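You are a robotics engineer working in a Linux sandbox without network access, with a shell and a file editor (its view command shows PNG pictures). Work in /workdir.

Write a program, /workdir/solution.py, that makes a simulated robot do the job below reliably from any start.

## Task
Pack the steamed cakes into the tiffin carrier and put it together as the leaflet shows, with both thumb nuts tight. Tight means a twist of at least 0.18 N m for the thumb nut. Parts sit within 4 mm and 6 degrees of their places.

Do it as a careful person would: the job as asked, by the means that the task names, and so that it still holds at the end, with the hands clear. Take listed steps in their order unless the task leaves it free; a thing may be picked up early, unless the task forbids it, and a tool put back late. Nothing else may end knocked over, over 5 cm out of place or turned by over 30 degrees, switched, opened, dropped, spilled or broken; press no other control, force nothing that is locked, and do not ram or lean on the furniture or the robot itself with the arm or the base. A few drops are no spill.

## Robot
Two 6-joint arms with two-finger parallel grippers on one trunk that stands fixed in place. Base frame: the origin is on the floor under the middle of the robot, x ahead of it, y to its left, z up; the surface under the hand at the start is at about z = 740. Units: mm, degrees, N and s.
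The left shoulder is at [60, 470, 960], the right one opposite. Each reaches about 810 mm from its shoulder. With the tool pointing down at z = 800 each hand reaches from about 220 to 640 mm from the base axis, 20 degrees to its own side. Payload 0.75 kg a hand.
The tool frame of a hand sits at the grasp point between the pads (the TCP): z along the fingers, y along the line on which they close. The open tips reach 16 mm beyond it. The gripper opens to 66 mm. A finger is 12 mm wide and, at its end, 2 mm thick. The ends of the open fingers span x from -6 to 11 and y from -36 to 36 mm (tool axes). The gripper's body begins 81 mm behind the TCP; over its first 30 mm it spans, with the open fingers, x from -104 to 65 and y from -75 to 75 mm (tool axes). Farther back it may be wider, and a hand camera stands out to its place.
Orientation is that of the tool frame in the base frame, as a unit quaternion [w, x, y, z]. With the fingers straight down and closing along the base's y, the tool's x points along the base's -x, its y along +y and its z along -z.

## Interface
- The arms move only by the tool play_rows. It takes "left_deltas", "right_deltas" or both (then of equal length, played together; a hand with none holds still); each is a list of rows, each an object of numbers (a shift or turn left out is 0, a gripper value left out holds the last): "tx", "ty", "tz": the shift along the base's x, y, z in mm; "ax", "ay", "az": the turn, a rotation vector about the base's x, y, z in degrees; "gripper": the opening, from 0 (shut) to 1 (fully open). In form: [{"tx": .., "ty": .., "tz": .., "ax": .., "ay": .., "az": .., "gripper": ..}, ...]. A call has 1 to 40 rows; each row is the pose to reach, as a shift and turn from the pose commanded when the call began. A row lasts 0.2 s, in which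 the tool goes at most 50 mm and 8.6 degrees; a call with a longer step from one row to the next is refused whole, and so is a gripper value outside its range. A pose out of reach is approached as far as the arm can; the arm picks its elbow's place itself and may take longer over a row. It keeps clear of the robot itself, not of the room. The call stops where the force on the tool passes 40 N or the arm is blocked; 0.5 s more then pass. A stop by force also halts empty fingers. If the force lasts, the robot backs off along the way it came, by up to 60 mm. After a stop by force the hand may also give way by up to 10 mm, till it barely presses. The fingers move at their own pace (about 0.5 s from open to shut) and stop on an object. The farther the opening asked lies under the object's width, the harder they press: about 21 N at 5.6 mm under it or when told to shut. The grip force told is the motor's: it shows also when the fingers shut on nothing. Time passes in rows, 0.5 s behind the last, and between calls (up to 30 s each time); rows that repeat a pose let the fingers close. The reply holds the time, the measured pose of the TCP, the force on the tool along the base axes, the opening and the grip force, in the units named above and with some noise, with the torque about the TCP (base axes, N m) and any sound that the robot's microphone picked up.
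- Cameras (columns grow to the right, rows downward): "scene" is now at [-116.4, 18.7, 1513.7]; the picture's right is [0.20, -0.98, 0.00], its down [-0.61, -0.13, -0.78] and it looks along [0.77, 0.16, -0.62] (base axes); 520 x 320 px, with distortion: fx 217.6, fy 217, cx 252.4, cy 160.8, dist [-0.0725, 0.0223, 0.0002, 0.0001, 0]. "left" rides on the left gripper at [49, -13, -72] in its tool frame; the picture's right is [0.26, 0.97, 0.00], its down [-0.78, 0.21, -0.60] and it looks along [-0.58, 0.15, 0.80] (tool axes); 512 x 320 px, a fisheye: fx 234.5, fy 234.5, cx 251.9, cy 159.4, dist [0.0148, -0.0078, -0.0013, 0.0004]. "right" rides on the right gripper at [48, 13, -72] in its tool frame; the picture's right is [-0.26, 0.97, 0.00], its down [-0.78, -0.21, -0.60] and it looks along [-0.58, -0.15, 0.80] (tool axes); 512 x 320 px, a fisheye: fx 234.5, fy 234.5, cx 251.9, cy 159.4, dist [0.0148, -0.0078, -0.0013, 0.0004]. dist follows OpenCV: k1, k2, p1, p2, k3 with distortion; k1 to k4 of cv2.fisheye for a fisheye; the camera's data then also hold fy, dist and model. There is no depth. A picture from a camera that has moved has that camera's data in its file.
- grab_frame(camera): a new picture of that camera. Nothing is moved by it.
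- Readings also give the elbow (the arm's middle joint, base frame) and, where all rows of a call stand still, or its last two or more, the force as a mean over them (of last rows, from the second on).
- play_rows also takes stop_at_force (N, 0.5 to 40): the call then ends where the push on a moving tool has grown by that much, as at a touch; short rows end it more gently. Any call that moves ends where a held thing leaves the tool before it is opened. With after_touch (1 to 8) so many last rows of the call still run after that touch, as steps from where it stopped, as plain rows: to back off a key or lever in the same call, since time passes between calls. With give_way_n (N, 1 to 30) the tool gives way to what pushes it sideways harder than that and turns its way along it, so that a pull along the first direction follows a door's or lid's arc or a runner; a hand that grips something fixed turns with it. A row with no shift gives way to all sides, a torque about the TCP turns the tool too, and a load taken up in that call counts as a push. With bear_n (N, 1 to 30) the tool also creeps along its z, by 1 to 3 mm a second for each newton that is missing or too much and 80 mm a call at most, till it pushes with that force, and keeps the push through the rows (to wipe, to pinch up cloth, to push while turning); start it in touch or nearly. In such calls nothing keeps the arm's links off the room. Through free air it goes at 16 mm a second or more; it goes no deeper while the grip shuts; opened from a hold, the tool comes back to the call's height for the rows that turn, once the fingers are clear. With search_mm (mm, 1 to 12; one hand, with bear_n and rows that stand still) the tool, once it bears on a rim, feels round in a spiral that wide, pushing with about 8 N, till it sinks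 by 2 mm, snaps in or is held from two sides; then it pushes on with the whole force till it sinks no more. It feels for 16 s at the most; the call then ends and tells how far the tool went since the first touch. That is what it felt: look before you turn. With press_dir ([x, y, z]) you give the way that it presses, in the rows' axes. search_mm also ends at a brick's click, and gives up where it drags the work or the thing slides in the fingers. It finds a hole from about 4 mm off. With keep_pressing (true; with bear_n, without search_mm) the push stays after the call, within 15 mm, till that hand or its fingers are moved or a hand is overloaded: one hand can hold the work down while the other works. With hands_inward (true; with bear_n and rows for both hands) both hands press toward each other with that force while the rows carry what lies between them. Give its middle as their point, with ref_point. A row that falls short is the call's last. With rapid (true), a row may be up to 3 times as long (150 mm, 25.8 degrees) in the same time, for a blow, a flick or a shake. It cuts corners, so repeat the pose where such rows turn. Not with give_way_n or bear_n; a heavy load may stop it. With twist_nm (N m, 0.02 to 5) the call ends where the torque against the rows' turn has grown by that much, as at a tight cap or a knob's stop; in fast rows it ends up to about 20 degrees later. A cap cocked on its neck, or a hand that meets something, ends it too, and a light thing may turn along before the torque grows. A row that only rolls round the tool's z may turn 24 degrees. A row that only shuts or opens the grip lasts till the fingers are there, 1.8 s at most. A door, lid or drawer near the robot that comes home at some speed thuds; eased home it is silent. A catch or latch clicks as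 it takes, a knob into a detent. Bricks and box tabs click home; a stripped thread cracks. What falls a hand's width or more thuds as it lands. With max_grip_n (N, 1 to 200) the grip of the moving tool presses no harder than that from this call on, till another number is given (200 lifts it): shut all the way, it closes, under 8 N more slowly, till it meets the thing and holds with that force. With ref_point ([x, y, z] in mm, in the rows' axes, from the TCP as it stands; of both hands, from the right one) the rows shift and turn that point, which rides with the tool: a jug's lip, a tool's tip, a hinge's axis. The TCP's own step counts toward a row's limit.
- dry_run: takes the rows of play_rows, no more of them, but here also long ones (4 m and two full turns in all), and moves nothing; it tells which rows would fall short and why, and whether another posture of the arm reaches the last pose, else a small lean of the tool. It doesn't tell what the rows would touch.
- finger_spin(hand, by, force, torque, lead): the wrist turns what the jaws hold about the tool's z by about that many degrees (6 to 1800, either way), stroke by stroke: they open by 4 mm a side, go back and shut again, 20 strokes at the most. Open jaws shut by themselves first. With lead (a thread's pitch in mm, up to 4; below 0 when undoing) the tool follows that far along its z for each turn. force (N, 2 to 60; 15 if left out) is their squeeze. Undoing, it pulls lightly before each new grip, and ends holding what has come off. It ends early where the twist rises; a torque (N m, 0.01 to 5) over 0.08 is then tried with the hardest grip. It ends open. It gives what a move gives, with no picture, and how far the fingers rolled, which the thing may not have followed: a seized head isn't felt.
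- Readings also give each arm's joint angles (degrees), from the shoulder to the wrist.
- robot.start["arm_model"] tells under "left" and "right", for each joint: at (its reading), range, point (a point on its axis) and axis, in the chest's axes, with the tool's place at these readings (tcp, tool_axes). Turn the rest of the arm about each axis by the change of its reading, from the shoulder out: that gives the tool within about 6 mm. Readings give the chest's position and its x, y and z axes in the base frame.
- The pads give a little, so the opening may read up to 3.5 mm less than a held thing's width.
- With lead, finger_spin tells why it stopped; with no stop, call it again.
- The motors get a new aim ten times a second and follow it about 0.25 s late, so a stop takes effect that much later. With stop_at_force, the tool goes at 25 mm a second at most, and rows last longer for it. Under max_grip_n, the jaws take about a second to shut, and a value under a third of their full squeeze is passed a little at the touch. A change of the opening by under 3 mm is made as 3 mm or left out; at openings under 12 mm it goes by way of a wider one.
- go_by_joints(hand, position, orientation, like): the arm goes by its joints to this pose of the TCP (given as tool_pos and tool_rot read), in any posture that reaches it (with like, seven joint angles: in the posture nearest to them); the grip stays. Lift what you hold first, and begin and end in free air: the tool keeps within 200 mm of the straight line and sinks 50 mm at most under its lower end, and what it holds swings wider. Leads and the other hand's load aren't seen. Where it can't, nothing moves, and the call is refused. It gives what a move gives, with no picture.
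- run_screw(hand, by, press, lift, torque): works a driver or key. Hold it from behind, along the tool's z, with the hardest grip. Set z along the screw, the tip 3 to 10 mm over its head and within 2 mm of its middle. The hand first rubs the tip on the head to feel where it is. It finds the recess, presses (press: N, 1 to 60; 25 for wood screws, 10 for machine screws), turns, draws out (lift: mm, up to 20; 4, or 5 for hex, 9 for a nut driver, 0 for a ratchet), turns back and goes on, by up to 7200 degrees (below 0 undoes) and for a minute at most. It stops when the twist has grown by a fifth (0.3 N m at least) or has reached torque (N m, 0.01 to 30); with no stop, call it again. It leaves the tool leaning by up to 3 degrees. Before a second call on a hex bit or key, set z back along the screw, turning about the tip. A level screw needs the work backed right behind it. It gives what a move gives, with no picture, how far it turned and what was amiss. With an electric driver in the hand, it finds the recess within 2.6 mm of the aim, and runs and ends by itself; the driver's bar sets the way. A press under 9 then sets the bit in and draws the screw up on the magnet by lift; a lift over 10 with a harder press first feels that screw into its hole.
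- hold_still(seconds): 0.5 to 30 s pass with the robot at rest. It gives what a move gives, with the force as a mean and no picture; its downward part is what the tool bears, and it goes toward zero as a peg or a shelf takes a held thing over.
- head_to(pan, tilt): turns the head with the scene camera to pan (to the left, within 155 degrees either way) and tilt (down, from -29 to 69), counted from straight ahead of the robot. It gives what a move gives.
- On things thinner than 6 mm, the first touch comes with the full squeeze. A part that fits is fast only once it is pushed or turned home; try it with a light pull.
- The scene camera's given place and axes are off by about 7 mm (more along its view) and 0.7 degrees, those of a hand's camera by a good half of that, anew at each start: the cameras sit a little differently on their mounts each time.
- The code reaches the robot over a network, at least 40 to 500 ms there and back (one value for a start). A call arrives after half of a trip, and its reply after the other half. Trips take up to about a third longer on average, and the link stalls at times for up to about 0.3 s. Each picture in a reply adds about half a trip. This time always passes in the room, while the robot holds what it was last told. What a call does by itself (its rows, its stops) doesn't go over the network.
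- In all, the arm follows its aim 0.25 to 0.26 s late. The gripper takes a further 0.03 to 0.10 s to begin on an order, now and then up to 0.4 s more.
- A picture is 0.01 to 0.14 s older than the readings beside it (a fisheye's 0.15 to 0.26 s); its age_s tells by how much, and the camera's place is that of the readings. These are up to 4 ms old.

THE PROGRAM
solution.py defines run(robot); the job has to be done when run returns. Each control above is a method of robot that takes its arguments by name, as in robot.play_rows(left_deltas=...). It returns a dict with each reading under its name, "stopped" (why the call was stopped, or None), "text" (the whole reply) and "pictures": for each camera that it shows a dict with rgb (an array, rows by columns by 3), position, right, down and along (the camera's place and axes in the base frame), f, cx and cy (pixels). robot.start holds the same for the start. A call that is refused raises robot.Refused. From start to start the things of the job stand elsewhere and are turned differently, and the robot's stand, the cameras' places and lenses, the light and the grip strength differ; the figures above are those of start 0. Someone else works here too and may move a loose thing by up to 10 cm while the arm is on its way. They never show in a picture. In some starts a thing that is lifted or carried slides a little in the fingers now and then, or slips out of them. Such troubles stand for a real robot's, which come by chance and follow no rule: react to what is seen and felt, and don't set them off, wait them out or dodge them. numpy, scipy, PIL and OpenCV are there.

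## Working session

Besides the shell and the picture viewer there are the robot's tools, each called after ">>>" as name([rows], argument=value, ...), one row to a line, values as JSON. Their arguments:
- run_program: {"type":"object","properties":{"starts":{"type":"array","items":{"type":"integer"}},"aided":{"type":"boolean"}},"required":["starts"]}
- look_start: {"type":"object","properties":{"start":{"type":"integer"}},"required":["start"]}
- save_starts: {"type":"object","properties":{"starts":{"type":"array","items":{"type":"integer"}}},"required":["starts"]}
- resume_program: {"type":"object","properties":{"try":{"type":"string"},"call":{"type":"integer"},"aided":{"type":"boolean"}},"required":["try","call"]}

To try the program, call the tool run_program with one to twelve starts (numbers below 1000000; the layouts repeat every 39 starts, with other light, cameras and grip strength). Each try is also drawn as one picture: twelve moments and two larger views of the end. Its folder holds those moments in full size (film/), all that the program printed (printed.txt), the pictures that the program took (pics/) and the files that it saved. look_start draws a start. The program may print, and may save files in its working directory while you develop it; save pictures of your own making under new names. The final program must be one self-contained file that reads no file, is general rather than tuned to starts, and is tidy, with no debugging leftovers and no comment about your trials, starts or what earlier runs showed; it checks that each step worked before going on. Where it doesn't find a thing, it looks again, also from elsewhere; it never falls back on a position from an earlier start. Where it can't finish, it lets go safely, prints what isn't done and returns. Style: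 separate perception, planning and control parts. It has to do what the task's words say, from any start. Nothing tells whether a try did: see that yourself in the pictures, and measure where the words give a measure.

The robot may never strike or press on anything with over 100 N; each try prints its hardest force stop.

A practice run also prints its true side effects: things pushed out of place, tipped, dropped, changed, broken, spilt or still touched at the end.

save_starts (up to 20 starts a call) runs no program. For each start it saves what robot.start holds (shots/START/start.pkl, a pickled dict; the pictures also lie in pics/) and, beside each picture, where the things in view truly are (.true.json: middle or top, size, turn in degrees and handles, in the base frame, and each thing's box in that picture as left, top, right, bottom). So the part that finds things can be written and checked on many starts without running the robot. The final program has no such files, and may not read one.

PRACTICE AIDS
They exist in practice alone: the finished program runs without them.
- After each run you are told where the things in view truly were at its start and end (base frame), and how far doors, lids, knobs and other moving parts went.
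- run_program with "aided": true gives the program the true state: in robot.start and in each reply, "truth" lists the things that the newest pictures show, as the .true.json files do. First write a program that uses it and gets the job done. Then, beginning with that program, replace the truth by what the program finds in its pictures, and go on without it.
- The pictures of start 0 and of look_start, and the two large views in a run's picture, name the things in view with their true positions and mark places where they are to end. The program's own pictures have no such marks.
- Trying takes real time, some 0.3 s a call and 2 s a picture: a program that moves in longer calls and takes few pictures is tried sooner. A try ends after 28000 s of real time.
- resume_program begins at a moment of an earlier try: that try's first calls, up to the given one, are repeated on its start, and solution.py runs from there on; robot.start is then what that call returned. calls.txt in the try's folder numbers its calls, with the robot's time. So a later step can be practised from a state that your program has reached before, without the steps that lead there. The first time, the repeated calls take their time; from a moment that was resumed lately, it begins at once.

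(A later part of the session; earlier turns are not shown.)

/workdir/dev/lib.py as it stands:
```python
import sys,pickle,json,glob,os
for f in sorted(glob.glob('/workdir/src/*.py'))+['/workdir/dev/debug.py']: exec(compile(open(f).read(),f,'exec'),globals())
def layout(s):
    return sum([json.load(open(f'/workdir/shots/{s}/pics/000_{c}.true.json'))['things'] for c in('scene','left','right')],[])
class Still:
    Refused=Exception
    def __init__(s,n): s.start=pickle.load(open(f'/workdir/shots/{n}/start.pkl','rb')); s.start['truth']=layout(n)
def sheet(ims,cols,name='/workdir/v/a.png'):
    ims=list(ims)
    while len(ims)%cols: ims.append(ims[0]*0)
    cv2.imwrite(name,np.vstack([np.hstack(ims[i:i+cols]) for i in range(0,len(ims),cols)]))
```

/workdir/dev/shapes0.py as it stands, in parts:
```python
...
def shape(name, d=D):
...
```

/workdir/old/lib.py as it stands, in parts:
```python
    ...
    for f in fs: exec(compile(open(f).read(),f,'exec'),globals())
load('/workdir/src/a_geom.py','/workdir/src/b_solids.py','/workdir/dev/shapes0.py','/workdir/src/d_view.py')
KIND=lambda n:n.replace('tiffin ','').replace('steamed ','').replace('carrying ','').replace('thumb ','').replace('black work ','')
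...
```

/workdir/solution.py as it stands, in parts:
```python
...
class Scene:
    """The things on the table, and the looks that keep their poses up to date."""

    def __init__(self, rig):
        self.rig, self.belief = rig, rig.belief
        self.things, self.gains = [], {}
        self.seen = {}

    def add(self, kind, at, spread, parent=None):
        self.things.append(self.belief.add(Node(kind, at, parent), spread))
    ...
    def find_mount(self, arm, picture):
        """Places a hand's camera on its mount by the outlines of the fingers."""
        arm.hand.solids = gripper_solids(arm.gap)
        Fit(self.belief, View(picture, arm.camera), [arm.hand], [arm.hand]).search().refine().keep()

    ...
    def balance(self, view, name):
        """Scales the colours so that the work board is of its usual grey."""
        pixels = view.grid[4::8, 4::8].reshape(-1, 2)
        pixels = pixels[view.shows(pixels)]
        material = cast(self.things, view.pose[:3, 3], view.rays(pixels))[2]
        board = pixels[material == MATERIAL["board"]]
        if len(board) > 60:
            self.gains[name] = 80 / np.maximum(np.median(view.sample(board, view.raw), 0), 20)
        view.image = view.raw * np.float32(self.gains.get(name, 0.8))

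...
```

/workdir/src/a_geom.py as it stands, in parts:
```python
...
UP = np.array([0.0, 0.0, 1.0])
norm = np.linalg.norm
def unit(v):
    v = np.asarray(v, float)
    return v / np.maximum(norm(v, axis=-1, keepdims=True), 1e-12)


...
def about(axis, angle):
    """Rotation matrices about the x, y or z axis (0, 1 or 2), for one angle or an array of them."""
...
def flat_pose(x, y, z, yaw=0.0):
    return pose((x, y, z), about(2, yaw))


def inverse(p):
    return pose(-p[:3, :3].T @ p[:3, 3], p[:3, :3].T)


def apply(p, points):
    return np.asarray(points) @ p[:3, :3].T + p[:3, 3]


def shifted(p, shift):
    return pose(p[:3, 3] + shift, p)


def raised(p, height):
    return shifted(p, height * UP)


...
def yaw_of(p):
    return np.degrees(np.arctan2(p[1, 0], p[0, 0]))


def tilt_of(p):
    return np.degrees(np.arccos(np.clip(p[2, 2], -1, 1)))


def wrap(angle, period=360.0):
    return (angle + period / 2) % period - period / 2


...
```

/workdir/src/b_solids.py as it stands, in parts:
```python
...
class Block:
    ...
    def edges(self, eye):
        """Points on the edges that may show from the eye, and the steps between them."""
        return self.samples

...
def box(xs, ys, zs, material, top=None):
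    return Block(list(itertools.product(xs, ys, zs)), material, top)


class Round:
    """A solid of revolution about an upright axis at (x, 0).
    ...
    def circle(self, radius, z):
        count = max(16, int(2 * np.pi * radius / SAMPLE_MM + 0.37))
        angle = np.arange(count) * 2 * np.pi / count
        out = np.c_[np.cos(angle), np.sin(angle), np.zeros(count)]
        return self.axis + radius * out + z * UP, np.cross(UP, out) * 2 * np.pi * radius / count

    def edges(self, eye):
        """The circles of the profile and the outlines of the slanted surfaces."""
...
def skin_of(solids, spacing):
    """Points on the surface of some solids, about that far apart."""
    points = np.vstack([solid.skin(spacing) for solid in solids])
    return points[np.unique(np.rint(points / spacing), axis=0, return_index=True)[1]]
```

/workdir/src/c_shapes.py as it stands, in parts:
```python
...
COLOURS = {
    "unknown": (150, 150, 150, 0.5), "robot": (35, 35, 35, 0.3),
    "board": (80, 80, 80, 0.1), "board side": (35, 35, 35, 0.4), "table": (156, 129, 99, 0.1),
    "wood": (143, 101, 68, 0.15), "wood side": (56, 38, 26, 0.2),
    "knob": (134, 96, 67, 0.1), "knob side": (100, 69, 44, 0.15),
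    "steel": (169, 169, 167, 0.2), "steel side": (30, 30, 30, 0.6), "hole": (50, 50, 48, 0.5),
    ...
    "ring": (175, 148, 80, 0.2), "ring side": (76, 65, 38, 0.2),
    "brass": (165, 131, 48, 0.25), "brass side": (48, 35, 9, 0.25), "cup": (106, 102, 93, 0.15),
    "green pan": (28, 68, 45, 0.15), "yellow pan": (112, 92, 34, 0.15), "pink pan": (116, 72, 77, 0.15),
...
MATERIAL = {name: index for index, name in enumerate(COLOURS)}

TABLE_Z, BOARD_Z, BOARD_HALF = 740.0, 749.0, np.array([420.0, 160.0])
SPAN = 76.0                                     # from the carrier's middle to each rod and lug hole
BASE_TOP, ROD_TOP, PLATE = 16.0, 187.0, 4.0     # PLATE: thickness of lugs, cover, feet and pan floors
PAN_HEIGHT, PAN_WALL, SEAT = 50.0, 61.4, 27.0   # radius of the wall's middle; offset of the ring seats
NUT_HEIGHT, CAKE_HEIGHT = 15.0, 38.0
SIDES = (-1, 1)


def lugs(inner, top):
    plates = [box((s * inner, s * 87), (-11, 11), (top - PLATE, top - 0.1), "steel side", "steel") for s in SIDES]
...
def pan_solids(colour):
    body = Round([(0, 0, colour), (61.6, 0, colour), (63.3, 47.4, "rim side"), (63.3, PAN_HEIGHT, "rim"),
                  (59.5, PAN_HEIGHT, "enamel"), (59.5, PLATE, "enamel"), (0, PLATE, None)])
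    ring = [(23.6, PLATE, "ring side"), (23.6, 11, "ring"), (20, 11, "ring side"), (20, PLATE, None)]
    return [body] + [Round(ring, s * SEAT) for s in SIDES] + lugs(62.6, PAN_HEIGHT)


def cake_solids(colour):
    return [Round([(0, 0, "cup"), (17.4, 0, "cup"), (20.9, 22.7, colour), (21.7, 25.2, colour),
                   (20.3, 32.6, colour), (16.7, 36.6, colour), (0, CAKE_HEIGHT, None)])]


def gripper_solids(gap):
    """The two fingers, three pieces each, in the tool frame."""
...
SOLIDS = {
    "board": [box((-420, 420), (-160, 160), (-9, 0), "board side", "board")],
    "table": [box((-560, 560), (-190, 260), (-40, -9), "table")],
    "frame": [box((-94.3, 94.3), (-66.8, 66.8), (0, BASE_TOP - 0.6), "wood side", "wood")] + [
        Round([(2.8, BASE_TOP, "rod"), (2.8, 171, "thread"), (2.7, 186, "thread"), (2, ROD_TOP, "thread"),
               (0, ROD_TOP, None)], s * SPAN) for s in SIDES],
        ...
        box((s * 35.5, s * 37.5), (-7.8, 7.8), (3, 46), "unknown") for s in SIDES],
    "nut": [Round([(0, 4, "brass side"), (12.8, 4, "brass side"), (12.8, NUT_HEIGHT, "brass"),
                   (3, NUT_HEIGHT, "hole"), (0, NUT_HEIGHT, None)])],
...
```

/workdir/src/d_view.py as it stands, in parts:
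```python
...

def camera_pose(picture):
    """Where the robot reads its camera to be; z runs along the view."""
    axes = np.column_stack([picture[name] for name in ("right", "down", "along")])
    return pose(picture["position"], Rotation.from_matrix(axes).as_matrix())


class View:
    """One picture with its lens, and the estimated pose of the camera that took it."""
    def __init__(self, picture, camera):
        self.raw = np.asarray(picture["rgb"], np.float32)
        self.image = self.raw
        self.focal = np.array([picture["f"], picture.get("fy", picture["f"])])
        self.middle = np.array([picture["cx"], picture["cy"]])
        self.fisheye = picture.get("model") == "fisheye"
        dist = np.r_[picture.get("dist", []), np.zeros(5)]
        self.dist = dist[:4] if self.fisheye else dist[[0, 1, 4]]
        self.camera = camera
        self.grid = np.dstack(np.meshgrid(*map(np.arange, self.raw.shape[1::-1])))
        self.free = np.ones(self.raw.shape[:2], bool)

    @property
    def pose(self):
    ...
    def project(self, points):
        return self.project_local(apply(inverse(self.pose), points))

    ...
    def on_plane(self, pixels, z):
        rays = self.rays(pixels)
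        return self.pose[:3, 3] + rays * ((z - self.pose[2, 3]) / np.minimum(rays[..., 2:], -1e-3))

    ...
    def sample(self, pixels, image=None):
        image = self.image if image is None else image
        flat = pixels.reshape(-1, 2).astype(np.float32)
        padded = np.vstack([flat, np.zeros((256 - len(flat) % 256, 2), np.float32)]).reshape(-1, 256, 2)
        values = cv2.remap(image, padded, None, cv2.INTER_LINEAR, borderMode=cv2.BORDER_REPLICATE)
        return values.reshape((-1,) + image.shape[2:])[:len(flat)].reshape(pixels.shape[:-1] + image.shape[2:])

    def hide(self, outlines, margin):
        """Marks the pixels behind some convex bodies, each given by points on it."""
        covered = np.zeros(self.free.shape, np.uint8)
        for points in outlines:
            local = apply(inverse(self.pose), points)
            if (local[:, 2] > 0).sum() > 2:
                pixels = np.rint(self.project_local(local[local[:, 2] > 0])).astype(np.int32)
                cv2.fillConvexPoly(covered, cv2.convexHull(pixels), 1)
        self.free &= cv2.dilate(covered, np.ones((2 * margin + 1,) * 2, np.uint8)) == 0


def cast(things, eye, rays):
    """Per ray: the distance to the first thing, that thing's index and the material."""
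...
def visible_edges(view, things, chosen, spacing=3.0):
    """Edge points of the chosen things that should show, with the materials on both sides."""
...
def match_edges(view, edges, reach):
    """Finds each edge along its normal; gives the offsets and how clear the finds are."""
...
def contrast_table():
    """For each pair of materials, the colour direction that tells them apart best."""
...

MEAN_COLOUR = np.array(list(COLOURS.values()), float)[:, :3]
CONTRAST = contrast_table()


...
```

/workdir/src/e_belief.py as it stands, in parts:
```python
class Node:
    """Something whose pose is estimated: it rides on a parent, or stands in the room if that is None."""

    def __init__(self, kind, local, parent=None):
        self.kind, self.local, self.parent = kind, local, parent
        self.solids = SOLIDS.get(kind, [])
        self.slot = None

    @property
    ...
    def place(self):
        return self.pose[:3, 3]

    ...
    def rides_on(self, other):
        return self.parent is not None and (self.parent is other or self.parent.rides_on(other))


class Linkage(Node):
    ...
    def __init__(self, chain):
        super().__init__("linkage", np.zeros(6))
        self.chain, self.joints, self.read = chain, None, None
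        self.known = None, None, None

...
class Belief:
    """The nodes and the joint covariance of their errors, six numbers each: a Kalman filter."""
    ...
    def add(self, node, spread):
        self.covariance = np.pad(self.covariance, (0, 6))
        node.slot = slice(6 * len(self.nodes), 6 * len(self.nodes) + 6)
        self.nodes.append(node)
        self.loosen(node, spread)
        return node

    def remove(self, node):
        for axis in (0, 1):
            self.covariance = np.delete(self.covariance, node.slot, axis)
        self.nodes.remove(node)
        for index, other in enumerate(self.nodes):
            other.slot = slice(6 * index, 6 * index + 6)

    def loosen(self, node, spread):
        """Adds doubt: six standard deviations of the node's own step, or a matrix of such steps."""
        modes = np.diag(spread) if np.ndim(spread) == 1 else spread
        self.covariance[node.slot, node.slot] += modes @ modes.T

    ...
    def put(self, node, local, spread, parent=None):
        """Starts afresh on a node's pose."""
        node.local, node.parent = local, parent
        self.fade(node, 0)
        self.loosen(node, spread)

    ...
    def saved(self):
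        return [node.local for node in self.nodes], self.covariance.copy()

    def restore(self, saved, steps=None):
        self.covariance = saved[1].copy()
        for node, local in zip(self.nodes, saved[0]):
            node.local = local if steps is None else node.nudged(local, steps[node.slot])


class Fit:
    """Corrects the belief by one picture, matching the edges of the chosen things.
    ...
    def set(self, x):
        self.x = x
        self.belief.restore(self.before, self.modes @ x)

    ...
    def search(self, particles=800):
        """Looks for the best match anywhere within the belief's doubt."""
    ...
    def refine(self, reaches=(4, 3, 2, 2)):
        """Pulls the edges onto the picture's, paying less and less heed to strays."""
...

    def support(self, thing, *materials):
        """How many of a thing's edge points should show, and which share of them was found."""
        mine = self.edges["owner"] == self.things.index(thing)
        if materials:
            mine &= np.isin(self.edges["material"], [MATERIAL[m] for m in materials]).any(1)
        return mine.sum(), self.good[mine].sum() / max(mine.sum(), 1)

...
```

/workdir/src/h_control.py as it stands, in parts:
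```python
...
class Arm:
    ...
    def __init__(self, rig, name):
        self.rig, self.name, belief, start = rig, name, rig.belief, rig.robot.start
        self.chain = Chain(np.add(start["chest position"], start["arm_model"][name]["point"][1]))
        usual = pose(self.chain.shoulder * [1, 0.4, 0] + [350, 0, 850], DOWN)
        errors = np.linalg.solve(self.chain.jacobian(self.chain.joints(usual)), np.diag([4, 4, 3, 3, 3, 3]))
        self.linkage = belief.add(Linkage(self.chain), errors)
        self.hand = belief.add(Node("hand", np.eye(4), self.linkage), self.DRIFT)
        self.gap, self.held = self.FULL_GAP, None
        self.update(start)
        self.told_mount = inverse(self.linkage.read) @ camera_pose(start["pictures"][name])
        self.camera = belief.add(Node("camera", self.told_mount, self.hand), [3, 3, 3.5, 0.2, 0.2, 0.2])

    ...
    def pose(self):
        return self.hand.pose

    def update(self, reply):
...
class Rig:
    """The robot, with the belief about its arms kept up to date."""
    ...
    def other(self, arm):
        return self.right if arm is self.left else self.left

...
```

View /workdir/v/a.png

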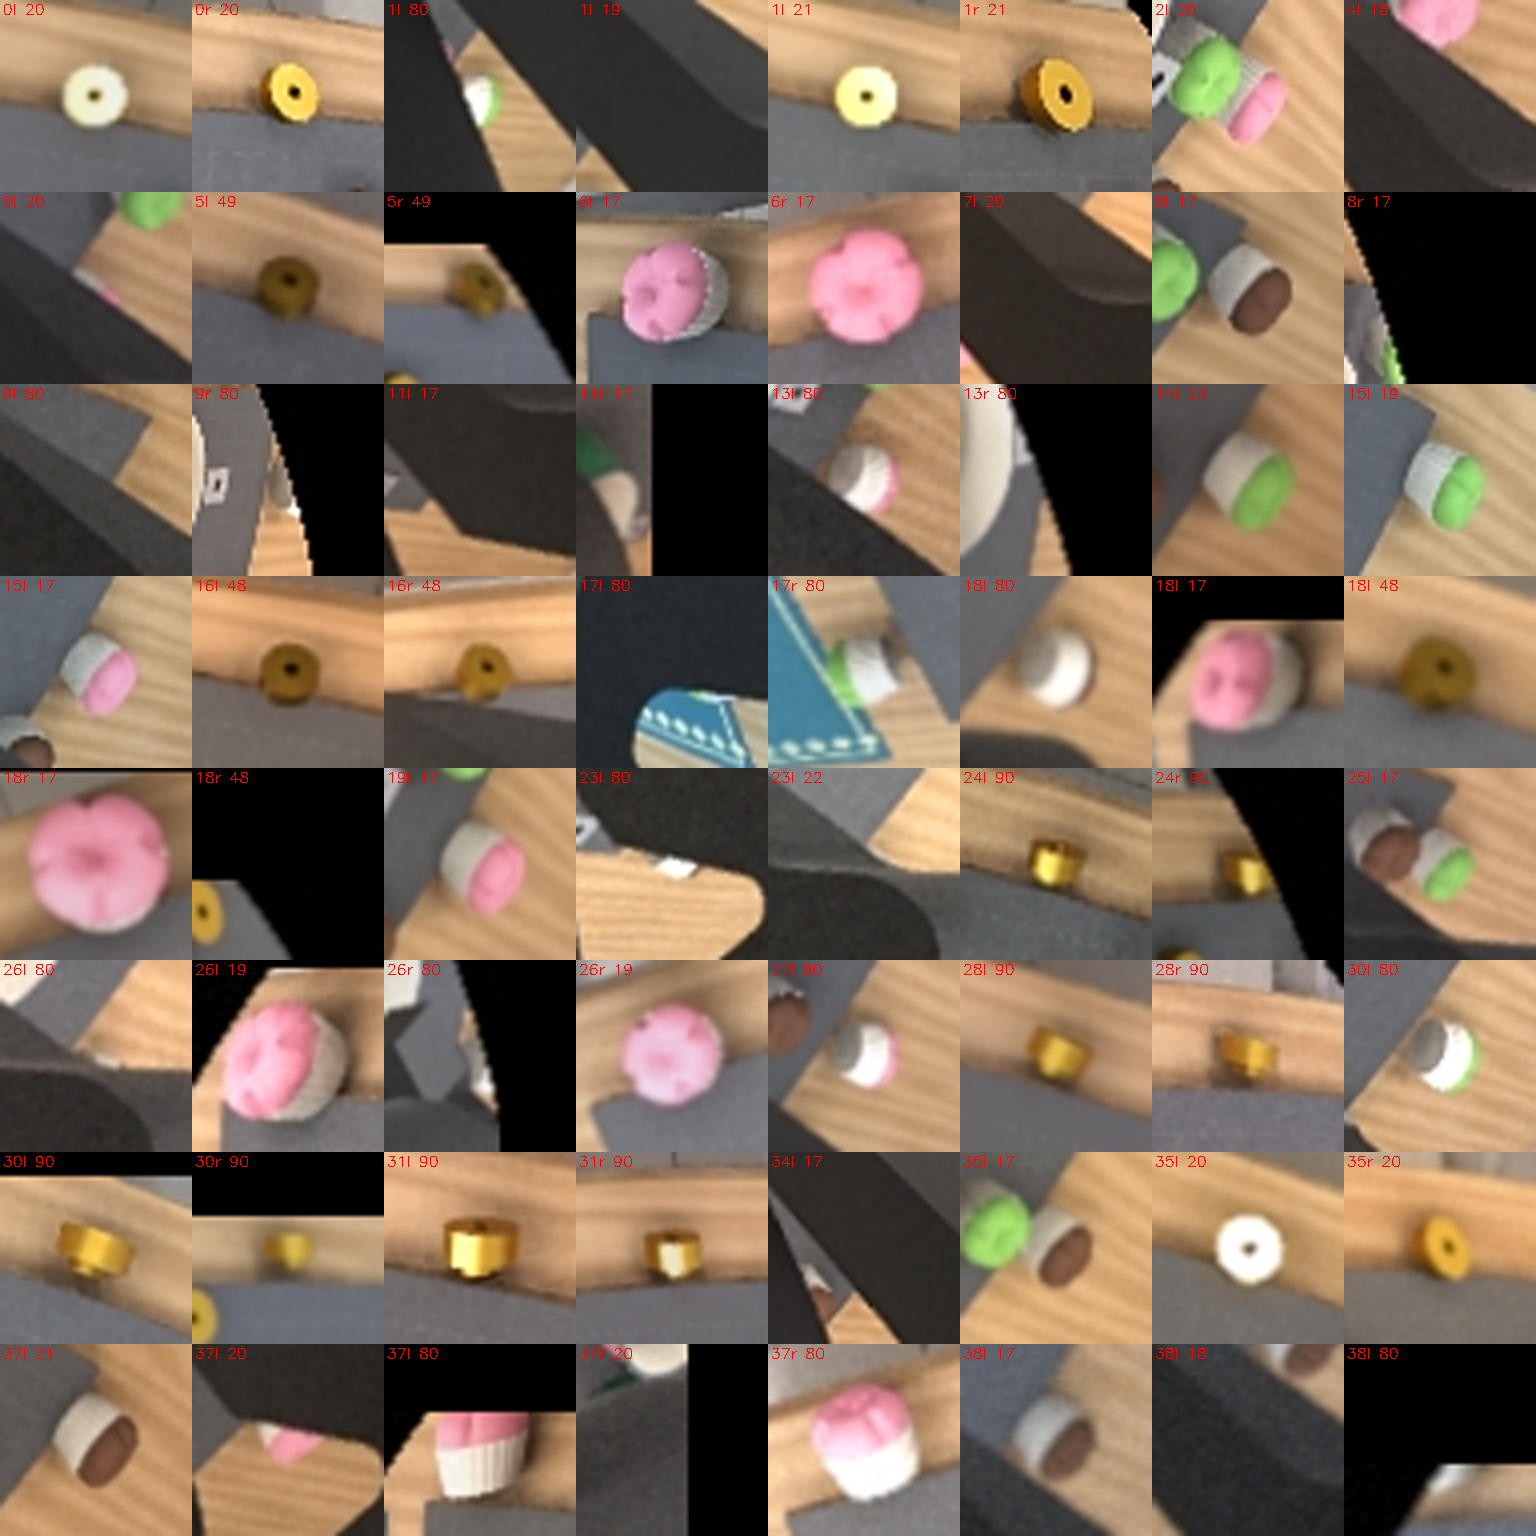

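```bash
cd /workdir && cp -r src old/src_v2 && python - <<'EOF'
import re
p='src/c_shapes.py'; s=open(p).read()
s=s.replace('''"brass": (165, 131, 48, 0.25), "brass side": (48, 35, 9, 0.25), "cup": (106, 102, 93, 0.15),''',
'''"brass": (165, 131, 48, 0.25), "brass side": (48, 35, 9, 0.25), "tipped brass": (120, 90, 24, 0.5),
    "cup": (106, 102, 93, 0.15), "tipped cup": (170, 166, 156, 0.25),''')
s=s.replace('''TABLE_Z, BOARD_Z, BOARD_HALF = 740.0, 749.0, np.array([420.0, 160.0])''','''TABLE_Z, BOARD_Z, BOARD_HALF = 740.0, 749.0, np.array([420.0, 160.0])
NOMINAL_YAW = -90.0                             # the board's x runs to the robot's right, its y away from it''')
s=s.replace('''def cake_solids(colour):
    return [Round([(0, 0, "cup"), (17.4, 0, "cup"), (20.9, 22.7, colour), (21.7, 25.2, colour),
                   (20.3, 32.6, colour), (16.7, 36.6, colour), (0, CAKE_HEIGHT, None)])]
''','''def cake_solids(colour, cup="cup"):
    return [Round([(0, 0, "cup"), (17.4, 0, cup), (20.9, 22.7, colour), (21.7, 25.2, colour),
                   (20.3, 32.6, colour), (16.7, 36.6, colour), (0, CAKE_HEIGHT, None)])]


def nut_solids(face, side):
    return [Round([(0, 0, "hole"), (3, 0, face), (6.7, 0, side), (6.7, 4, face), (12.8, 4, side),
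                   (12.8, NUT_HEIGHT, face), (3, NUT_HEIGHT, "hole"), (0, NUT_HEIGHT, None)])]
''')
i=s.index('    "nut": [Round(')
s=s[:i]+'''    "nut": nut_solids("brass", "brass side"),
    **{kind: pan_solids(kind) for kind in PANS},
    **{kind: cake_solids(kind) for kind in CAKES}}

# Tipped over, the small things catch the light on other faces.
TIPPED_SOLIDS = {"nut": nut_solids("tipped brass", "tipped brass"),
                 **{kind: cake_solids(kind, "tipped cup") for kind in CAKES}}
SKINS = {kind: skin_of(solids, 3) for kind, solids in SOLIDS.items() if kind not in ("board", "table")}
'''
s=s.replace('SIDES = (-1, 1)\n','''SIDES = (-1, 1)
PANS = ("green pan", "yellow pan", "pink pan")          # from the bottom up, as on the leaflet
CAKES = ("green cake", "brown cake", "pink cake")       # two in each of those pans
''')
s=s.replace('box((-560, 560), (-190, 260), (-40, -9), "table")','box((-640, 640), (-205, 330), (-40, -9), "table")')
open(p,'w').write(s)

p='src/e_belief.py'; s=open(p).read()
s=s.replace('''    def __init__(self, kind, local, parent=None):
        self.kind, self.local, self.parent = kind, local, parent
        self.solids = SOLIDS.get(kind, [])
        self.slot = None
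''','''    solids = ()

    def __init__(self, local, parent=None):
        self.local, self.parent, self.slot = local, parent, None
''')
s=s.replace('''        return self.parent is not None and (self.parent is other or self.parent.rides_on(other))
''','''        """Whether this is the other node, or moves with it."""
        return self is other or self.parent is not None and self.parent.rides_on(other)


class Thing(Node):
    """The board, the table, a cake or a part of the carrier."""

    def __init__(self, kind):
        super().__init__(np.eye(4))
        self.kind, self.family, self.found = kind, kind.split()[-1], False
        self.small = kind in TIPPED_SOLIDS

    @property
    def solids(self):
        return (TIPPED_SOLIDS if self.small and tilt_of(self.pose) > 38 else SOLIDS)[self.kind]

    def spread(self, across, up=0.0, tilt=0.0, yaw=0.0):
        """Steps for Belief.loosen; a round thing gets none about its own axis."""
        steps = np.diag(np.array([across, across, up, tilt, tilt, tilt if self.small else yaw], float))
        if self.small:
            steps[3:, 3:] -= tilt * np.outer(self.local[:3, 2], self.local[:3, 2])
        return steps
''')
s=s.replace('super().__init__("linkage", np.zeros(6))','super().__init__(np.zeros(6))')
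i=s.index('    def remove(self, node):'); j=s.index('    def loosen(self')
s=s[:i]+s[j:]
open(p,'w').write(s)

p='src/d_view.py'; s=open(p).read()
s=s.replace('''        self.free = np.ones(self.raw.shape[:2], bool)
''','''        self.free = np.ones(self.raw.shape[:2], bool)
        self.misfits = {}
''')
s=s.replace('''    def hide(self, outlines, margin):''','''    def misfit(self, material):
        """How badly the colour of each pixel suits a material, from 0 to MISFIT."""
        if material not in self.misfits:
            colour, spread = MEAN_COLOUR[material], COLOUR_SPREAD[material]
            along = np.maximum(self.image @ np.float32(unit(colour)), 1)
            off = np.maximum((self.image ** 2).sum(2) - along ** 2, 0)
            value = off / (((0.04 + 0.08 * spread) * along) ** 2 + 16) + (np.log(along / norm(colour)) / (spread + 0.15)) ** 2
            self.misfits[material] = np.minimum(value, 3 if material == MATERIAL["unknown"] else MISFIT)
        return self.misfits[material]

    def misfit_at(self, pixels, materials):
        """The same for an array of pixels, with one material for each entry along its last axis."""
        result = np.zeros(pixels.shape[:-1])
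        for material in np.unique(materials):
            result[..., materials == material] = self.sample(pixels[..., materials == material, :], self.misfit(material))
        return result

    def hide(self, outlines, margin):''')
s=s.replace('''MEAN_COLOUR = np.array(list(COLOURS.values()), float)[:, :3]
CONTRAST = contrast_table()
''','''CONTRAST = contrast_table()
''')
s=s.replace('''def camera_pose(picture):''','''MEAN_COLOUR = np.array([entry[:3] for entry in COLOURS.values()], float)
COLOUR_SPREAD = [entry[3] for entry in COLOURS.values()]
MISFIT = 9.0


def camera_pose(picture):''')
open(p,'w').write(s)

p='src/h_control.py'; s=open(p).read()
s=s.replace('Node("hand", np.eye(4), self.linkage)','Node(np.eye(4), self.linkage)').replace('Node("camera", self.told_mount','Node(self.told_mount')
open(p,'w').write(s)
EOF
cat > src/f_scene.py <<'EOF'


class Finder:
    """Finds things anywhere in one picture, among the colours that the known things do not explain."""

    TELLS = {"frame": ["wood"], "cover": ["cover"], "handle": ["knob"], "nut": ["brass", "tipped brass"],
             **{kind: ["enamel"] for kind in PANS}, **{kind: [kind] for kind in CAKES}}
    # By family: the height of what shows best, its least area, and how far off its middle may seem.
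    MARKS = {"frame": (BASE_TOP, 4000, 60), "pan": (PAN_HEIGHT, 2500, 36), "cover": (PLATE, 3000, 36),
             "handle": (55, 400, 18), "cake": (31, 120, 10), "nut": (10, 100, 8)}
    FLOORS = {"pan": (PLATE, 48), "cover": (PLATE, 80), "frame": (BASE_TOP, 85)}    # height and radius

    def __init__(self, scene, view):
        self.scene, self.view, self.eye = scene, view, view.pose[:3, 3]
        self.explain()

    def explain(self):
        """Works out how far off the known things are in each pixel, and how badly they suit its colour."""
        view, size = self.view, self.view.free.shape[::-1]
        pixels = view.grid[::2, ::2]
        depth, _, material = cast(self.scene.things, self.eye, view.rays(pixels.reshape(-1, 2) + 0.5))
        self.depth, material = (cv2.resize(np.float32(a).reshape(pixels.shape[:2]), size, interpolation=cv2.INTER_NEAREST)
                                for a in (np.minimum(depth, 2000), material))
        self.unexplained = np.full(view.free.shape, MISFIT, np.float32)
        for index in np.unique(material).astype(int):
            near = cv2.dilate(np.uint8(material == index), np.ones((3, 3), np.uint8)) > 0
            self.unexplained[near] = np.minimum(self.unexplained, view.misfit(index))[near]

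    def patches(self, thing):
        """The middle pixels of the largest unexplained patches of the thing's colour."""
        misfit = np.min([self.view.misfit(MATERIAL[name]) for name in self.TELLS[thing.kind]], 0)
        mask = np.uint8((misfit < 5) & (misfit < self.unexplained - 2) & (self.depth < 600) & self.view.shows(self.view.grid))
        count, labels, _, middles = cv2.connectedComponentsWithStats(cv2.morphologyEx(mask, cv2.MORPH_OPEN, np.ones((3, 3))))
        areas = np.bincount(labels.ravel(), (self.depth.ravel() / self.view.focal[0]) ** 2, count)
        least = self.MARKS[thing.family][1]
        return [middles[k] for k in np.argsort(-areas) if k and least < areas[k] < 22 * least][:4]

    def guesses(self, thing, pixel):
        """Poses in which the thing could rest behind that pixel."""
        mark = self.MARKS[thing.family][0]
        if not thing.small:
            x, y, _ = self.view.on_plane(pixel, BOARD_Z + mark)
            return [flat_pose(x, y, self.scene.ground([x, y, 0]), yaw) for yaw in range(-180, 0, 10)]
        floors = [other.place[2] + self.FLOORS[other.family][0] for other in self.scene.things
                  if other.family in self.FLOORS and self.FLOORS[other.family][1] > norm(
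                      self.view.on_plane(pixel, other.place[2] + self.FLOORS[other.family][0] + mark)[:2] - other.place[:2])]
        near_step = floors or abs(self.scene.inset(self.view.on_plane(pixel, BOARD_Z + mark))) < 24
        tilts = {"cake": (80, 20), "nut": (90, 20, 48)}[thing.family][:3 if near_step else 1]
        turns = [np.eye(3), about(1, 180)] + [about(2, a) @ about(1, t) for t in tilts for a in range(0, 360, 30)]
        result = []
        for rotation in turns:
            at = pose((0, 0, max(floors, default=BOARD_Z)), rotation)
            for _ in range(3):
                at = shifted(at, self.view.on_plane(pixel, apply(at, mark * UP)[2]) - apply(at, mark * UP))
                points = apply(at, SKINS[thing.kind])
                at = raised(at, ((max(floors) if floors else self.scene.ground(points)) - points[:, 2]).max())
            result.append(at)
        return result

    def surface(self, thing):
        """Points of the thing and its riders that face the camera, their materials, and the pixels each stands for."""
        outline = self.view.project(apply(thing.pose, SKINS[thing.kind][::7]))
        low, high = outline.min(0) - 2, outline.max(0) + 2
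        step = np.sqrt(np.prod(high - low) / 600)
        rays = self.view.rays(np.stack(np.meshgrid(*map(np.arange, low, high, (step, step))), -1).reshape(-1, 2))
        depth, _, material = cast(self.scene.group(thing), self.eye, rays)
        hit = np.isfinite(depth)
        return self.eye + depth[hit, None] * rays[hit], material[hit], step ** 2

    def compare(self, points, materials):
        """For each point: whether it would show, its misfit, and by how much that is the better one."""
        pixels = self.view.project(points)
        shown = self.view.shows(pixels) & (norm(points - self.eye, axis=-1) < self.view.sample(pixels, self.depth) + 12)
        misfit = self.view.misfit_at(pixels, materials)
        return shown, misfit, shown * (self.view.sample(pixels, self.unexplained) - misfit)

    def slide(self, thing, at):
        """The best pose beside a guess, and its score."""
        thing.local = at
        points, materials, area = self.surface(thing)
        reach = self.MARKS[thing.family][2]
        steps = np.linspace(-reach, reach, 7 if reach < 20 else 13)
        shifts = np.array(list(itertools.product(steps, steps, [0])))
        scores = area * self.compare(points + shifts[:, None], materials)[2].sum(1)
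        return scores.max() * (1 if tilt_of(at) < 1 else 0.93), shifted(at, shifts[scores.argmax()])

    def trial(self, thing, at):
        """Fits the thing from a guess; gives the fit, undone, and a score that is 0 if it does not convince."""
        loose = thing.small and tilt_of(at) > 1
        spread = thing.spread(3, 2, 10) if loose else thing.spread(3 if thing.small else 6, yaw=5)
        self.scene.belief.put(thing, at, spread)
        group = self.scene.group(thing)
        fit = Fit(self.scene.belief, self.view, self.scene.things + group, group).search().refine()
        count, share = fit.support(*group)
        points, materials, area = self.surface(thing)
        shown, misfit, gain = self.compare(points, materials)
        own = shown & np.isin(materials, [MATERIAL.get(name, -1) for name in
                                          ([thing.kind] if thing.kind in PANS else self.TELLS[thing.kind])])
        good = count >= 14 and share > 0.55 and shown.mean() > 0.5 and area * own.sum() > 25
        good = good and np.median(misfit[own]) < 4 and gain[shown].mean() > 1.5
        self.note(thing, at, count, share, shown, own, misfit, gain, good)
        fit.undo()
        return (area * gain.sum() * (0.93 if loose else 1) * share ** 0.5 if good else 0), at, spread, fit

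    def note(self, *details):
        pass

    def find(self, thing):
        """Tells whether the thing, which is not among the known ones, was found."""
        for pixel in self.patches(thing):
            slid = sorted((self.slide(thing, at) for at in self.guesses(thing, pixel)), key=lambda entry: -entry[0])
            trials = [self.trial(thing, at) for score, at in slid[:4 if thing.small else 2] if score > 0.75 * abs(slid[0][0])]
            score, at, spread, fit = max(trials, key=lambda entry: entry[0], default=(0, None, None, None))
            if score:
                fit.redo()
                fit.keep()
                self.scene.accept(thing)
                self.explain()
                return True
        return False


class Scene:
    """The things on the table, and the looks that keep their poses up to date."""

    KINDS = ("board", "table", "frame", "cover") + PANS + ("handle",) + 2 * CAKES + 2 * ("nut",)

    def __init__(self, rig):
        self.rig, self.belief = rig, rig.belief
        self.stock = [self.belief.add(Thing(kind), np.zeros(6)) for kind in self.KINDS]
        self.board, self.table, self.frame = self.stock[:3]
        self.table.parent = self.board
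        self.gains, self.seen = {}, {}

    @property
    def things(self):
        return [thing for thing in self.stock if thing.found]

    @property
    def missing(self):
        return [thing for thing in self.stock if not thing.found and thing.parent is None]

    def group(self, thing):
        return [other for other in self.stock if other.rides_on(thing)]

    def accept(self, thing):
        for member in self.group(thing):
            member.found = True

    def forget(self, thing):
        self.belief.put(thing, thing.pose, np.zeros(6))
        for member in self.group(thing):
            member.found = False

    def inset(self, points):
        """How far inside the board's outline the points lie."""
        return (BOARD_HALF - np.abs(apply(inverse(self.board.pose), points)[..., :2])).min(-1)

    def ground(self, points):
        return np.where(self.inset(points) > 0, BOARD_Z, TABLE_Z)

    def find_board(self, picture):
        """Finds the dark board on the wooden table in a picture of the scene camera."""
        view = View(picture, Node(camera_pose(picture)))
        smooth = cv2.GaussianBlur(view.raw, (0, 0), 1)
        warmth = np.clip((smooth[..., 0] - smooth[..., 2]) / (smooth.sum(2) + 30), 0, 0.12)
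        edge = np.linspace(-0.95, 0.95, 20)
        border = np.array([p for s in SIDES for t in edge for p in ((t, s), (s, t))])
        inner, outer = (np.c_[border * BOARD_HALF + (np.abs(border) == 1) * border * off, np.zeros(len(border))]
                        for off in (-10, 14))
        middles = np.array(list(itertools.product(range(340, 660, 6), range(-150, 500, 6), [BOARD_Z])))
        best = (-np.inf, None)
        for yaw in NOMINAL_YAW + np.arange(-12, 13, 2):
            inside, outside = (view.sample(view.project(middles[:, None] + points @ about(2, yaw).T), warmth)
                               for points in (inner, outer))
            scores = np.maximum(outside - inside, 0).mean(1) - inside.mean(1)
            best = max(best, (scores.max(), flat_pose(*middles[scores.argmax()], yaw)), key=lambda entry: entry[0])
        if best[0] > 0.02:
            self.belief.put(self.board, best[1], self.board.spread(14, yaw=1.5))
            self.accept(self.board)
        return self.board.found

    def find_mount(self, arm, picture):
        """Places a hand's camera on its mount by the outlines of the fingers."""
        arm.hand.solids = gripper_solids(arm.gap)
        Fit(self.belief, View(picture, arm.camera), [arm.hand], [arm.hand]).search().refine().keep()

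    def hand_view(self, arm, picture=None):
        picture = picture or self.rig.picture(arm.name)
        arm.linkage.read = camera_pose(picture) @ inverse(arm.told_mount)
        view = View(picture, arm.camera)
        view.hide([apply(arm.pose, solid.samples[0]) for solid in gripper_solids(arm.gap)], 3)
        self.balance(view, arm.name)
        return view

    def balance(self, view, name):
        """Scales the colours so that the work board is of its usual grey."""
        pixels = view.grid[4::8, 4::8].reshape(-1, 2)
        pixels = pixels[view.shows(pixels)]
        material = cast(self.things, view.pose[:3, 3], view.rays(pixels))[2]
        colours = view.sample(pixels[material == MATERIAL["board"]], view.raw)
        colours = colours[np.ptp(colours, axis=1) < 0.3 * colours.max(1)]
        if len(colours) > 60:
            self.gains[name] = 80 / np.maximum(np.median(colours, 0), 20)
        view.image = view.raw * np.float32(self.gains.get(name, 0.8))

    def look(self, arm, *focus, picture=None):
        """Corrects the belief by a picture of that hand; tells whether the things in focus showed."""
        view = self.hand_view(arm, picture)
        for thing in self.things[2:]:
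            if thing.parent is None:
                self.belief.loosen(thing, thing.spread(0.25, yaw=0.15))
        self.register(view, [thing for thing in self.things if thing is not self.table
                             and not any(map(thing.rides_on, focus))])
        for thing in focus:
            self.track(view, thing, focus)
        for thing in self.things[2:]:
            count, share = self.seen.get(thing, (0, 0))
            if thing.parent is None and not self.shows(thing) and (thing in focus or count > 30 and share < 0.3):
                self.find_again(view, thing)
        if self.missing:
            finder = Finder(self, view)
            for thing in self.missing:
                finder.find(thing)
        return all(map(self.shows, focus))

    def register(self, view, firm):
        """Fits the camera to the things that are where they were."""
        self.seen = {}
        for _ in range(3):
            fit = Fit(self.belief, view, self.things, firm).search().refine()
            self.seen.update({thing: fit.support(thing) for thing in firm})
            good = [thing for thing in firm if self.seen[thing][1] >= 0.4]
            if all(thing in good or self.seen[thing][0] < 6 for thing in firm):
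                return fit.keep()
            fit.undo()
            firm = good
            if not firm:
                return None

    def track(self, view, thing, focus):
        """Fits one thing, with those that ride on it, near where it is thought to be."""
        group = [member for member in self.group(thing) if member is thing or member not in focus]
        for wider in (0, 1):
            before = self.belief.saved()
            self.belief.loosen(thing, wider * (thing.spread(5, 5, 8, 8) if thing.parent else thing.spread(8, yaw=6)))
            fit = Fit(self.belief, view, self.things, group).search().refine()
            self.seen[thing] = fit.support(*group)
            if self.shows(thing):
                return fit.keep()
            self.belief.restore(before)

    def find_again(self, view, thing):
        """Looks all over the picture for a thing that is not where it was; it is left there if that fails."""
        before = self.belief.saved()
        self.forget(thing)
        if Finder(self, view).find(thing):
            self.seen[thing] = (np.inf, 1)
        else:
            self.belief.restore(before)
            self.accept(thing)

    def shows(self, thing):
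        count, share = self.seen.get(thing, (0, 0))
        return count >= 12 and share > 0.5
EOF
python - <<'EOF'
p='/workdir/src/e_belief.py'; s=open(p).read()
i=s.index('    def support(self, thing'); 
s=s[:i]+'''    def support(self, *things):
        """How many edge points of these things should show, and which share of them was found."""
        mine = np.isin(self.edges["owner"], [self.things.index(thing) for thing in things])
        return mine.sum(), self.good[mine].sum() / max(mine.sum(), 1)

    def keep(self):
        self.set(self.x)
        self.belief.covariance = self.modes @ self.spread @ self.modes.T

    def undo(self):
        self.belief.restore(self.before)
'''
open(p,'w').write(s)
p='/workdir/src/f_scene.py'; s=open(p).read()
s=s.replace("                fit.redo()\n","").replace(" if good else 0), at, spread, fit"," if good else 0), fit")
s=s.replace("score, at, spread, fit = max(trials, key=lambda entry: entry[0], default=(0, None, None, None))","score, fit = max(trials, key=lambda entry: entry[0], default=(0, None))")
open(p,'w').write(s)
EOF
cat > dev/debug.py <<'EOF'


# ---------------- dev only ----------------
import pickle, time
np.set_printoptions(linewidth=220,suppress=True,precision=1)
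KIND=lambda n:n.replace('tiffin ','').replace('steamed ','').replace('carrying ','').replace('thumb ','').replace('black work ','')
DRAW=True; LOUD=False; LOGF=None
def log(*a):
    if LOGF: print(*a,file=LOGF,flush=True)
    elif LOUD: print(*a)
class Tap:
    """records calls"""
    def __init__(s,robot): s._r=robot; s.start=robot.start; s.Refused=robot.Refused; s.log=[]; s.n=0; s.truth=robot.start.get('truth'); s.t=0
    def __getattr__(s,k):
        if k.startswith('__'): raise AttributeError(k)
        f=getattr(s._r,k)
        def g(**a):
            r=f(**a); s.n+=1; s.truth=r.get('truth') or s.truth; s.t=r.get('time_s',s.t)
            s.log.append((k,a,{x:({c:{y:w for y,w in p.items() if y!='rgb'} for c,p in v.items()} if x=='pictures' else v) for x,v in r.items()}))
            if k=='grab_frame': s.log[-1][2]['jpg']=cv2.imencode('.png',r['pictures'][a['camera']]['rgb'])[1]
            if r.get('stopped'): log(f'  [{s.n}] stopped:',r['stopped'])
            for l in r.get('text','').split('\n'):
                if l.startswith('heard'): log(f'  [{s.n}] SOUND',l)
            return r
        return g
    def save(s): pickle.dump(dict(start=s.start,log=s.log),open('log.pkl','wb'))
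def overlay(view,things,scale=2):
    im=cv2.resize(np.clip(view.raw,0,255).astype(np.uint8)[...,::-1],None,fx=scale,fy=scale,interpolation=cv2.INTER_CUBIC)
    e=visible_edges(view,things,[t for t in things if t.kind!='table']); off,cl=match_edges(view,e,2)
    for p,o,c in zip(e['pixels'],off,cl):
        cv2.circle(im,tuple(np.rint(((p+.5)*scale-.5)*4).astype(int)),int(scale*1.6),(0,255,0) if c>.25 and abs(o)<1.3 else (0,0,255),-1,cv2.LINE_AA,2)
    return im
def show(p): return f'{p[:3,3]} yaw {yaw_of(p):.1f} tilt {tilt_of(p):.1f}'
def middle(t): return apply(t.pose,[0,0,(SKINS[t.kind][:,2].max())/2]) if t.kind in SKINS else t.place
def versus(t,truth):
    c=[x for x in truth or [] if KIND(x['name'])==t.kind]
    if not c: return ''
    x=min(c,key=lambda x:norm(middle(t)-x['centre']))
    return f"true{np.round(middle(t)-x['centre']).astype(int)} tilt {tilt_of(t.pose):.0f}/{x.get('tilt',0)}"+('' if t.small else f" dyaw {wrap(yaw_of(t.pose)-x['yaw'],180):.0f}")
_hv=Scene.hand_view
def hand_view(self,*a): self.last=_hv(self,*a); return self.last
Scene.hand_view=hand_view
_look=Scene.look
def look(self,arm,*focus,**k):
    t0=time.process_time(); had=self.things; r=_look(self,arm,*focus,**k); R=self.rig.robot; n=R.n
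    if DRAW: cv2.imwrite(f'o{n:04d}{arm.name[0] if n==0 else ""}.jpg',overlay(self.last,self.things),[1,85])
    bad=[(t.kind,int(c),round(float(s),2)) for t,(c,s) in self.seen.items() if 12<c<1e9 and s<.45 and t not in focus]
    log(f'  [{n}] t={R.t:.0f} look {time.process_time()-t0:.1f}s',*[f'{t.kind} {self.seen[t][0]:.0f} {self.seen[t][1]:.2f} {versus(t,R.truth)};' for t in focus if t in self.seen],'BAD '+str(bad) if bad else '')
    for t in self.things:
        if t not in had or self.seen.get(t,(0,))[0]>1e9: log('     FOUND',t.kind,show(t.pose),versus(t,R.truth))
    return r
Scene.look=look
NOTE=False
def note(self,thing,at,count,share,shown,own,misfit,gain,good):
    if NOTE: log(f'       trial {thing.kind} {thing.place} tilt {tilt_of(at):.0f}>{tilt_of(thing.pose):.0f} n {count} share {share:.2f} shown {shown.mean():.2f} own {own.sum()} mis {np.median(misfit[own]) if own.any() else -1:.1f} gain {gain[shown].mean() if shown.any() else 0:.1f}',good)
Finder.note=note
EOF
cat > dev/t5.py <<'EOF'
from lib import *
import lib
lib.DRAW=False
for s in (map(int,sys.argv[1:]) if sys.argv[1:] else range(39)):
    if sys.argv[1:]: lib.LOUD=lib.NOTE=True
    R=Tap(Still(s)); rig=Rig(R); sc=Scene(rig); t0=time.time()
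    ok=sc.find_board(R.start['pictures']['scene']); b0=versus(sc.board,R.truth); t1=time.time()-t0
    ims=[]
    for a in rig.arms: sc.find_mount(a,R.start['pictures'][a.name])
    for a in rig.arms: sc.look(a,picture=R.start['pictures'][a.name]); ims.append(overlay(sc.last,sc.things))
    out=[]
    for t in sc.things[2:]:
        x=min([x for x in R.truth if KIND(x['name'])==t.kind],key=lambda x:norm(middle(t)-x['centre']))
        if norm(middle(t)-x['centre'])>9 or abs(tilt_of(t.pose)-x['tilt'])>12 or (not t.small and abs(wrap(yaw_of(t.pose)-x['yaw'],180))>4): out.append((t.kind,versus(t,R.truth)))
    print(s,ok,b0,'->',versus(sc.board,R.truth),f'{t1:.1f} {time.time()-t0:.1f}s found',len(sc.things)-2,out)
    sheet(ims,2)
EOF
cd dev && python t5.py
```

```text
0 True true[   7 -275    5] tilt 0/0 dyaw 0 -> true[  -3 -235    5] tilt 0/0 dyaw -1 0.9 8.0s found 10 [('frame', 'true[  2 -11   0] tilt 0/0 dyaw -1'), ('yellow pan', 'true[ -5 -12   0] tilt 0/0 dyaw -2'), ('pink pan', 'true[11  2 -9] tilt 0/0 dyaw -0'), ('handle', 'true[ 3 -9  0] tilt 0/0 dyaw -1'), ('green cake', 'true[ -7 -10   0] tilt 0/0'), ('brown cake', 'true[-11 -11   0] tilt 0/0')]
1 True true[  17 -275    5] tilt 0/0 dyaw 0 -> true[  -1 -272    5] tilt 0/0 dyaw -0 0.8 5.4s found 9 [('green cake', 'true[  9 -12   1] tilt 82/0'), ('brown cake', 'true[-146 -246   -3] tilt 79/19')]
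2 True true[ -21 -235    5] tilt 0/0 dyaw 0 -> true[  -2 -220    5] tilt 0/0 dyaw -1 0.8 8.1s found 11 [('pink pan', 'true[ 5  3 -9] tilt 0/0 dyaw -1'), ('green cake', 'true[-6 -8  0] tilt 0/0'), ('brown cake', 'true[126 233  -9] tilt 0/0'), ('pink cake', 'true[-7 -6  0] tilt 0/0'), ('green cake', 'true[ 7  9 -9] tilt 0/0'), ('brown cake', 'true[192 224  -7] tilt 80/0')]
3 True true[12  3  5] tilt 0/0 dyaw -1 -> true[ 7 10  5] tilt 0/0 dyaw -1 0.8 5.8s found 9 [('frame', 'true[7 8 0] tilt 0/0 dyaw -1'), ('cover', 'true[ 4 10  0] tilt 0/0 dyaw -1'), ('pink pan', 'true[ 8 11  0] tilt 0/0 dyaw -0'), ('handle', 'true[7 9 0] tilt 0/0 dyaw -1'), ('green cake', 'true[-1 11  6] tilt 16/0'), ('brown cake', 'true[2 9 0] tilt 0/0'), ('pink cake', 'true[ 2 11  0] tilt 0/0'), ('nut', 'true[ 6 10  0] tilt 0/0'), ('nut', 'true[ 202 -100    7] tilt 86/0')]
4 True true[   0 -261    5] tilt 0/0 dyaw -1 -> true[   3 -242    5] tilt 0/0 dyaw -0 0.8 7.2s found 10 [('green pan', 'true[ 6  2 -9] tilt 0/0 dyaw -0'), ('pink pan', 'true[ 1  2 -9] tilt 0/0 dyaw 0')]
5 True true[-11   1   5] tilt 0/0 dyaw 0 -> true[ 2 -1  5] tilt 0/0 dyaw -0 0.8 4.8s found 10 [('brown cake', 'true[-290 -149   -9] tilt 0/0')]
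6 True true[ 4 -9  5] tilt 0/0 dyaw 0 -> true[5 1 5] tilt 0/0 dyaw -1 0.8 6.8s found 9 [('nut', 'true[190 -87   7] tilt 85/0')]
7 True true[   9 -257    5] tilt 0/0 dyaw 0 -> true[   4 -220    5] tilt 0/0 dyaw -1 0.8 6.5s found 10 [('pink pan', 'true[16 12 -9] tilt 0/0 dyaw -1'), ('brown cake', 'true[-239 -190   -5] tilt 0/20'), ('nut', 'true[10  5  0] tilt 0/0'), ('nut', 'true[ 187 -108    6] tilt 88/0')]
8 True true[17 17  5] tilt 0/0 dyaw 0 -> true[ 0 10  5] tilt 0/0 dyaw 0 0.8 6.1s found 11 [('green pan', 'true[-1 10  0] tilt 0/0 dyaw -0'), ('green cake', 'true[-4 11  0] tilt 0/0'), ('brown cake', 'true[1 9 0] tilt 0/0'), ('pink cake', 'true[ 0 11  5] tilt 21/0'), ('green cake', 'true[1 9 0] tilt 0/0')]Traceback (most recent call last):
  File "/workdir/dev/t5.py", line 10, in <module>
    for a in rig.arms: sc.look(a,picture=R.start['pictures'][a.name]); ims.append(overlay(sc.last,sc.things))
                       ~~~~~~~^^^^^^^^^^^^^^^^^^^^^^^^^^^^^^^^^^^^^^^
  File "/workdir/dev/debug.py", line 45, in look
    t0=time.process_time(); had=self.things; r=_look(self,arm,*focus,**k); R=self.rig.robot; n=R.n
                                               ~~~~~^^^^^^^^^^^^^^^^^^^^^
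  File "/workdir/src/f_scene.py", line 212, in look
    self.register(view, [thing for thing in self.things if thing is not self.table
    ~~~~~~~~~~~~~^^^^^^^^^^^^^^^^^^^^^^^^^^^^^^^^^^^^^^^^^^^^^^^^^^^^^^^^^^^^^^^^^
                         and not any(map(thing.rides_on, focus))])
                         ^^^^^^^^^^^^^^^^^^^^^^^^^^^^^^^^^^^^^^^^^
  File "/workdir/src/f_scene.py", line 230, in register
    fit = Fit(self.belief, view, self.things, firm).search().refine()
          ~~~~~~~~~~~~~~~~~~~~~~~~~~~~~~~~~~~~~~~~~~~~~~~~^^
  File "/workdir/src/e_belief.py", line 170, in search
    edges = visible_edges(self.view, self.things, self.chosen)
  File "/workdir/src/d_view.py", line 144, in visible_edges
    owner, piece, local, pixels, normal, distance = (np.concatenate(part) for part in zip(*parts))
    ^^^^^^^^^^^^^^^^^^^^^^^^^^^^^^^^^^^^^^^^^^^^^
ValueError: not enough values to unpack (expected 6, got 0)
```

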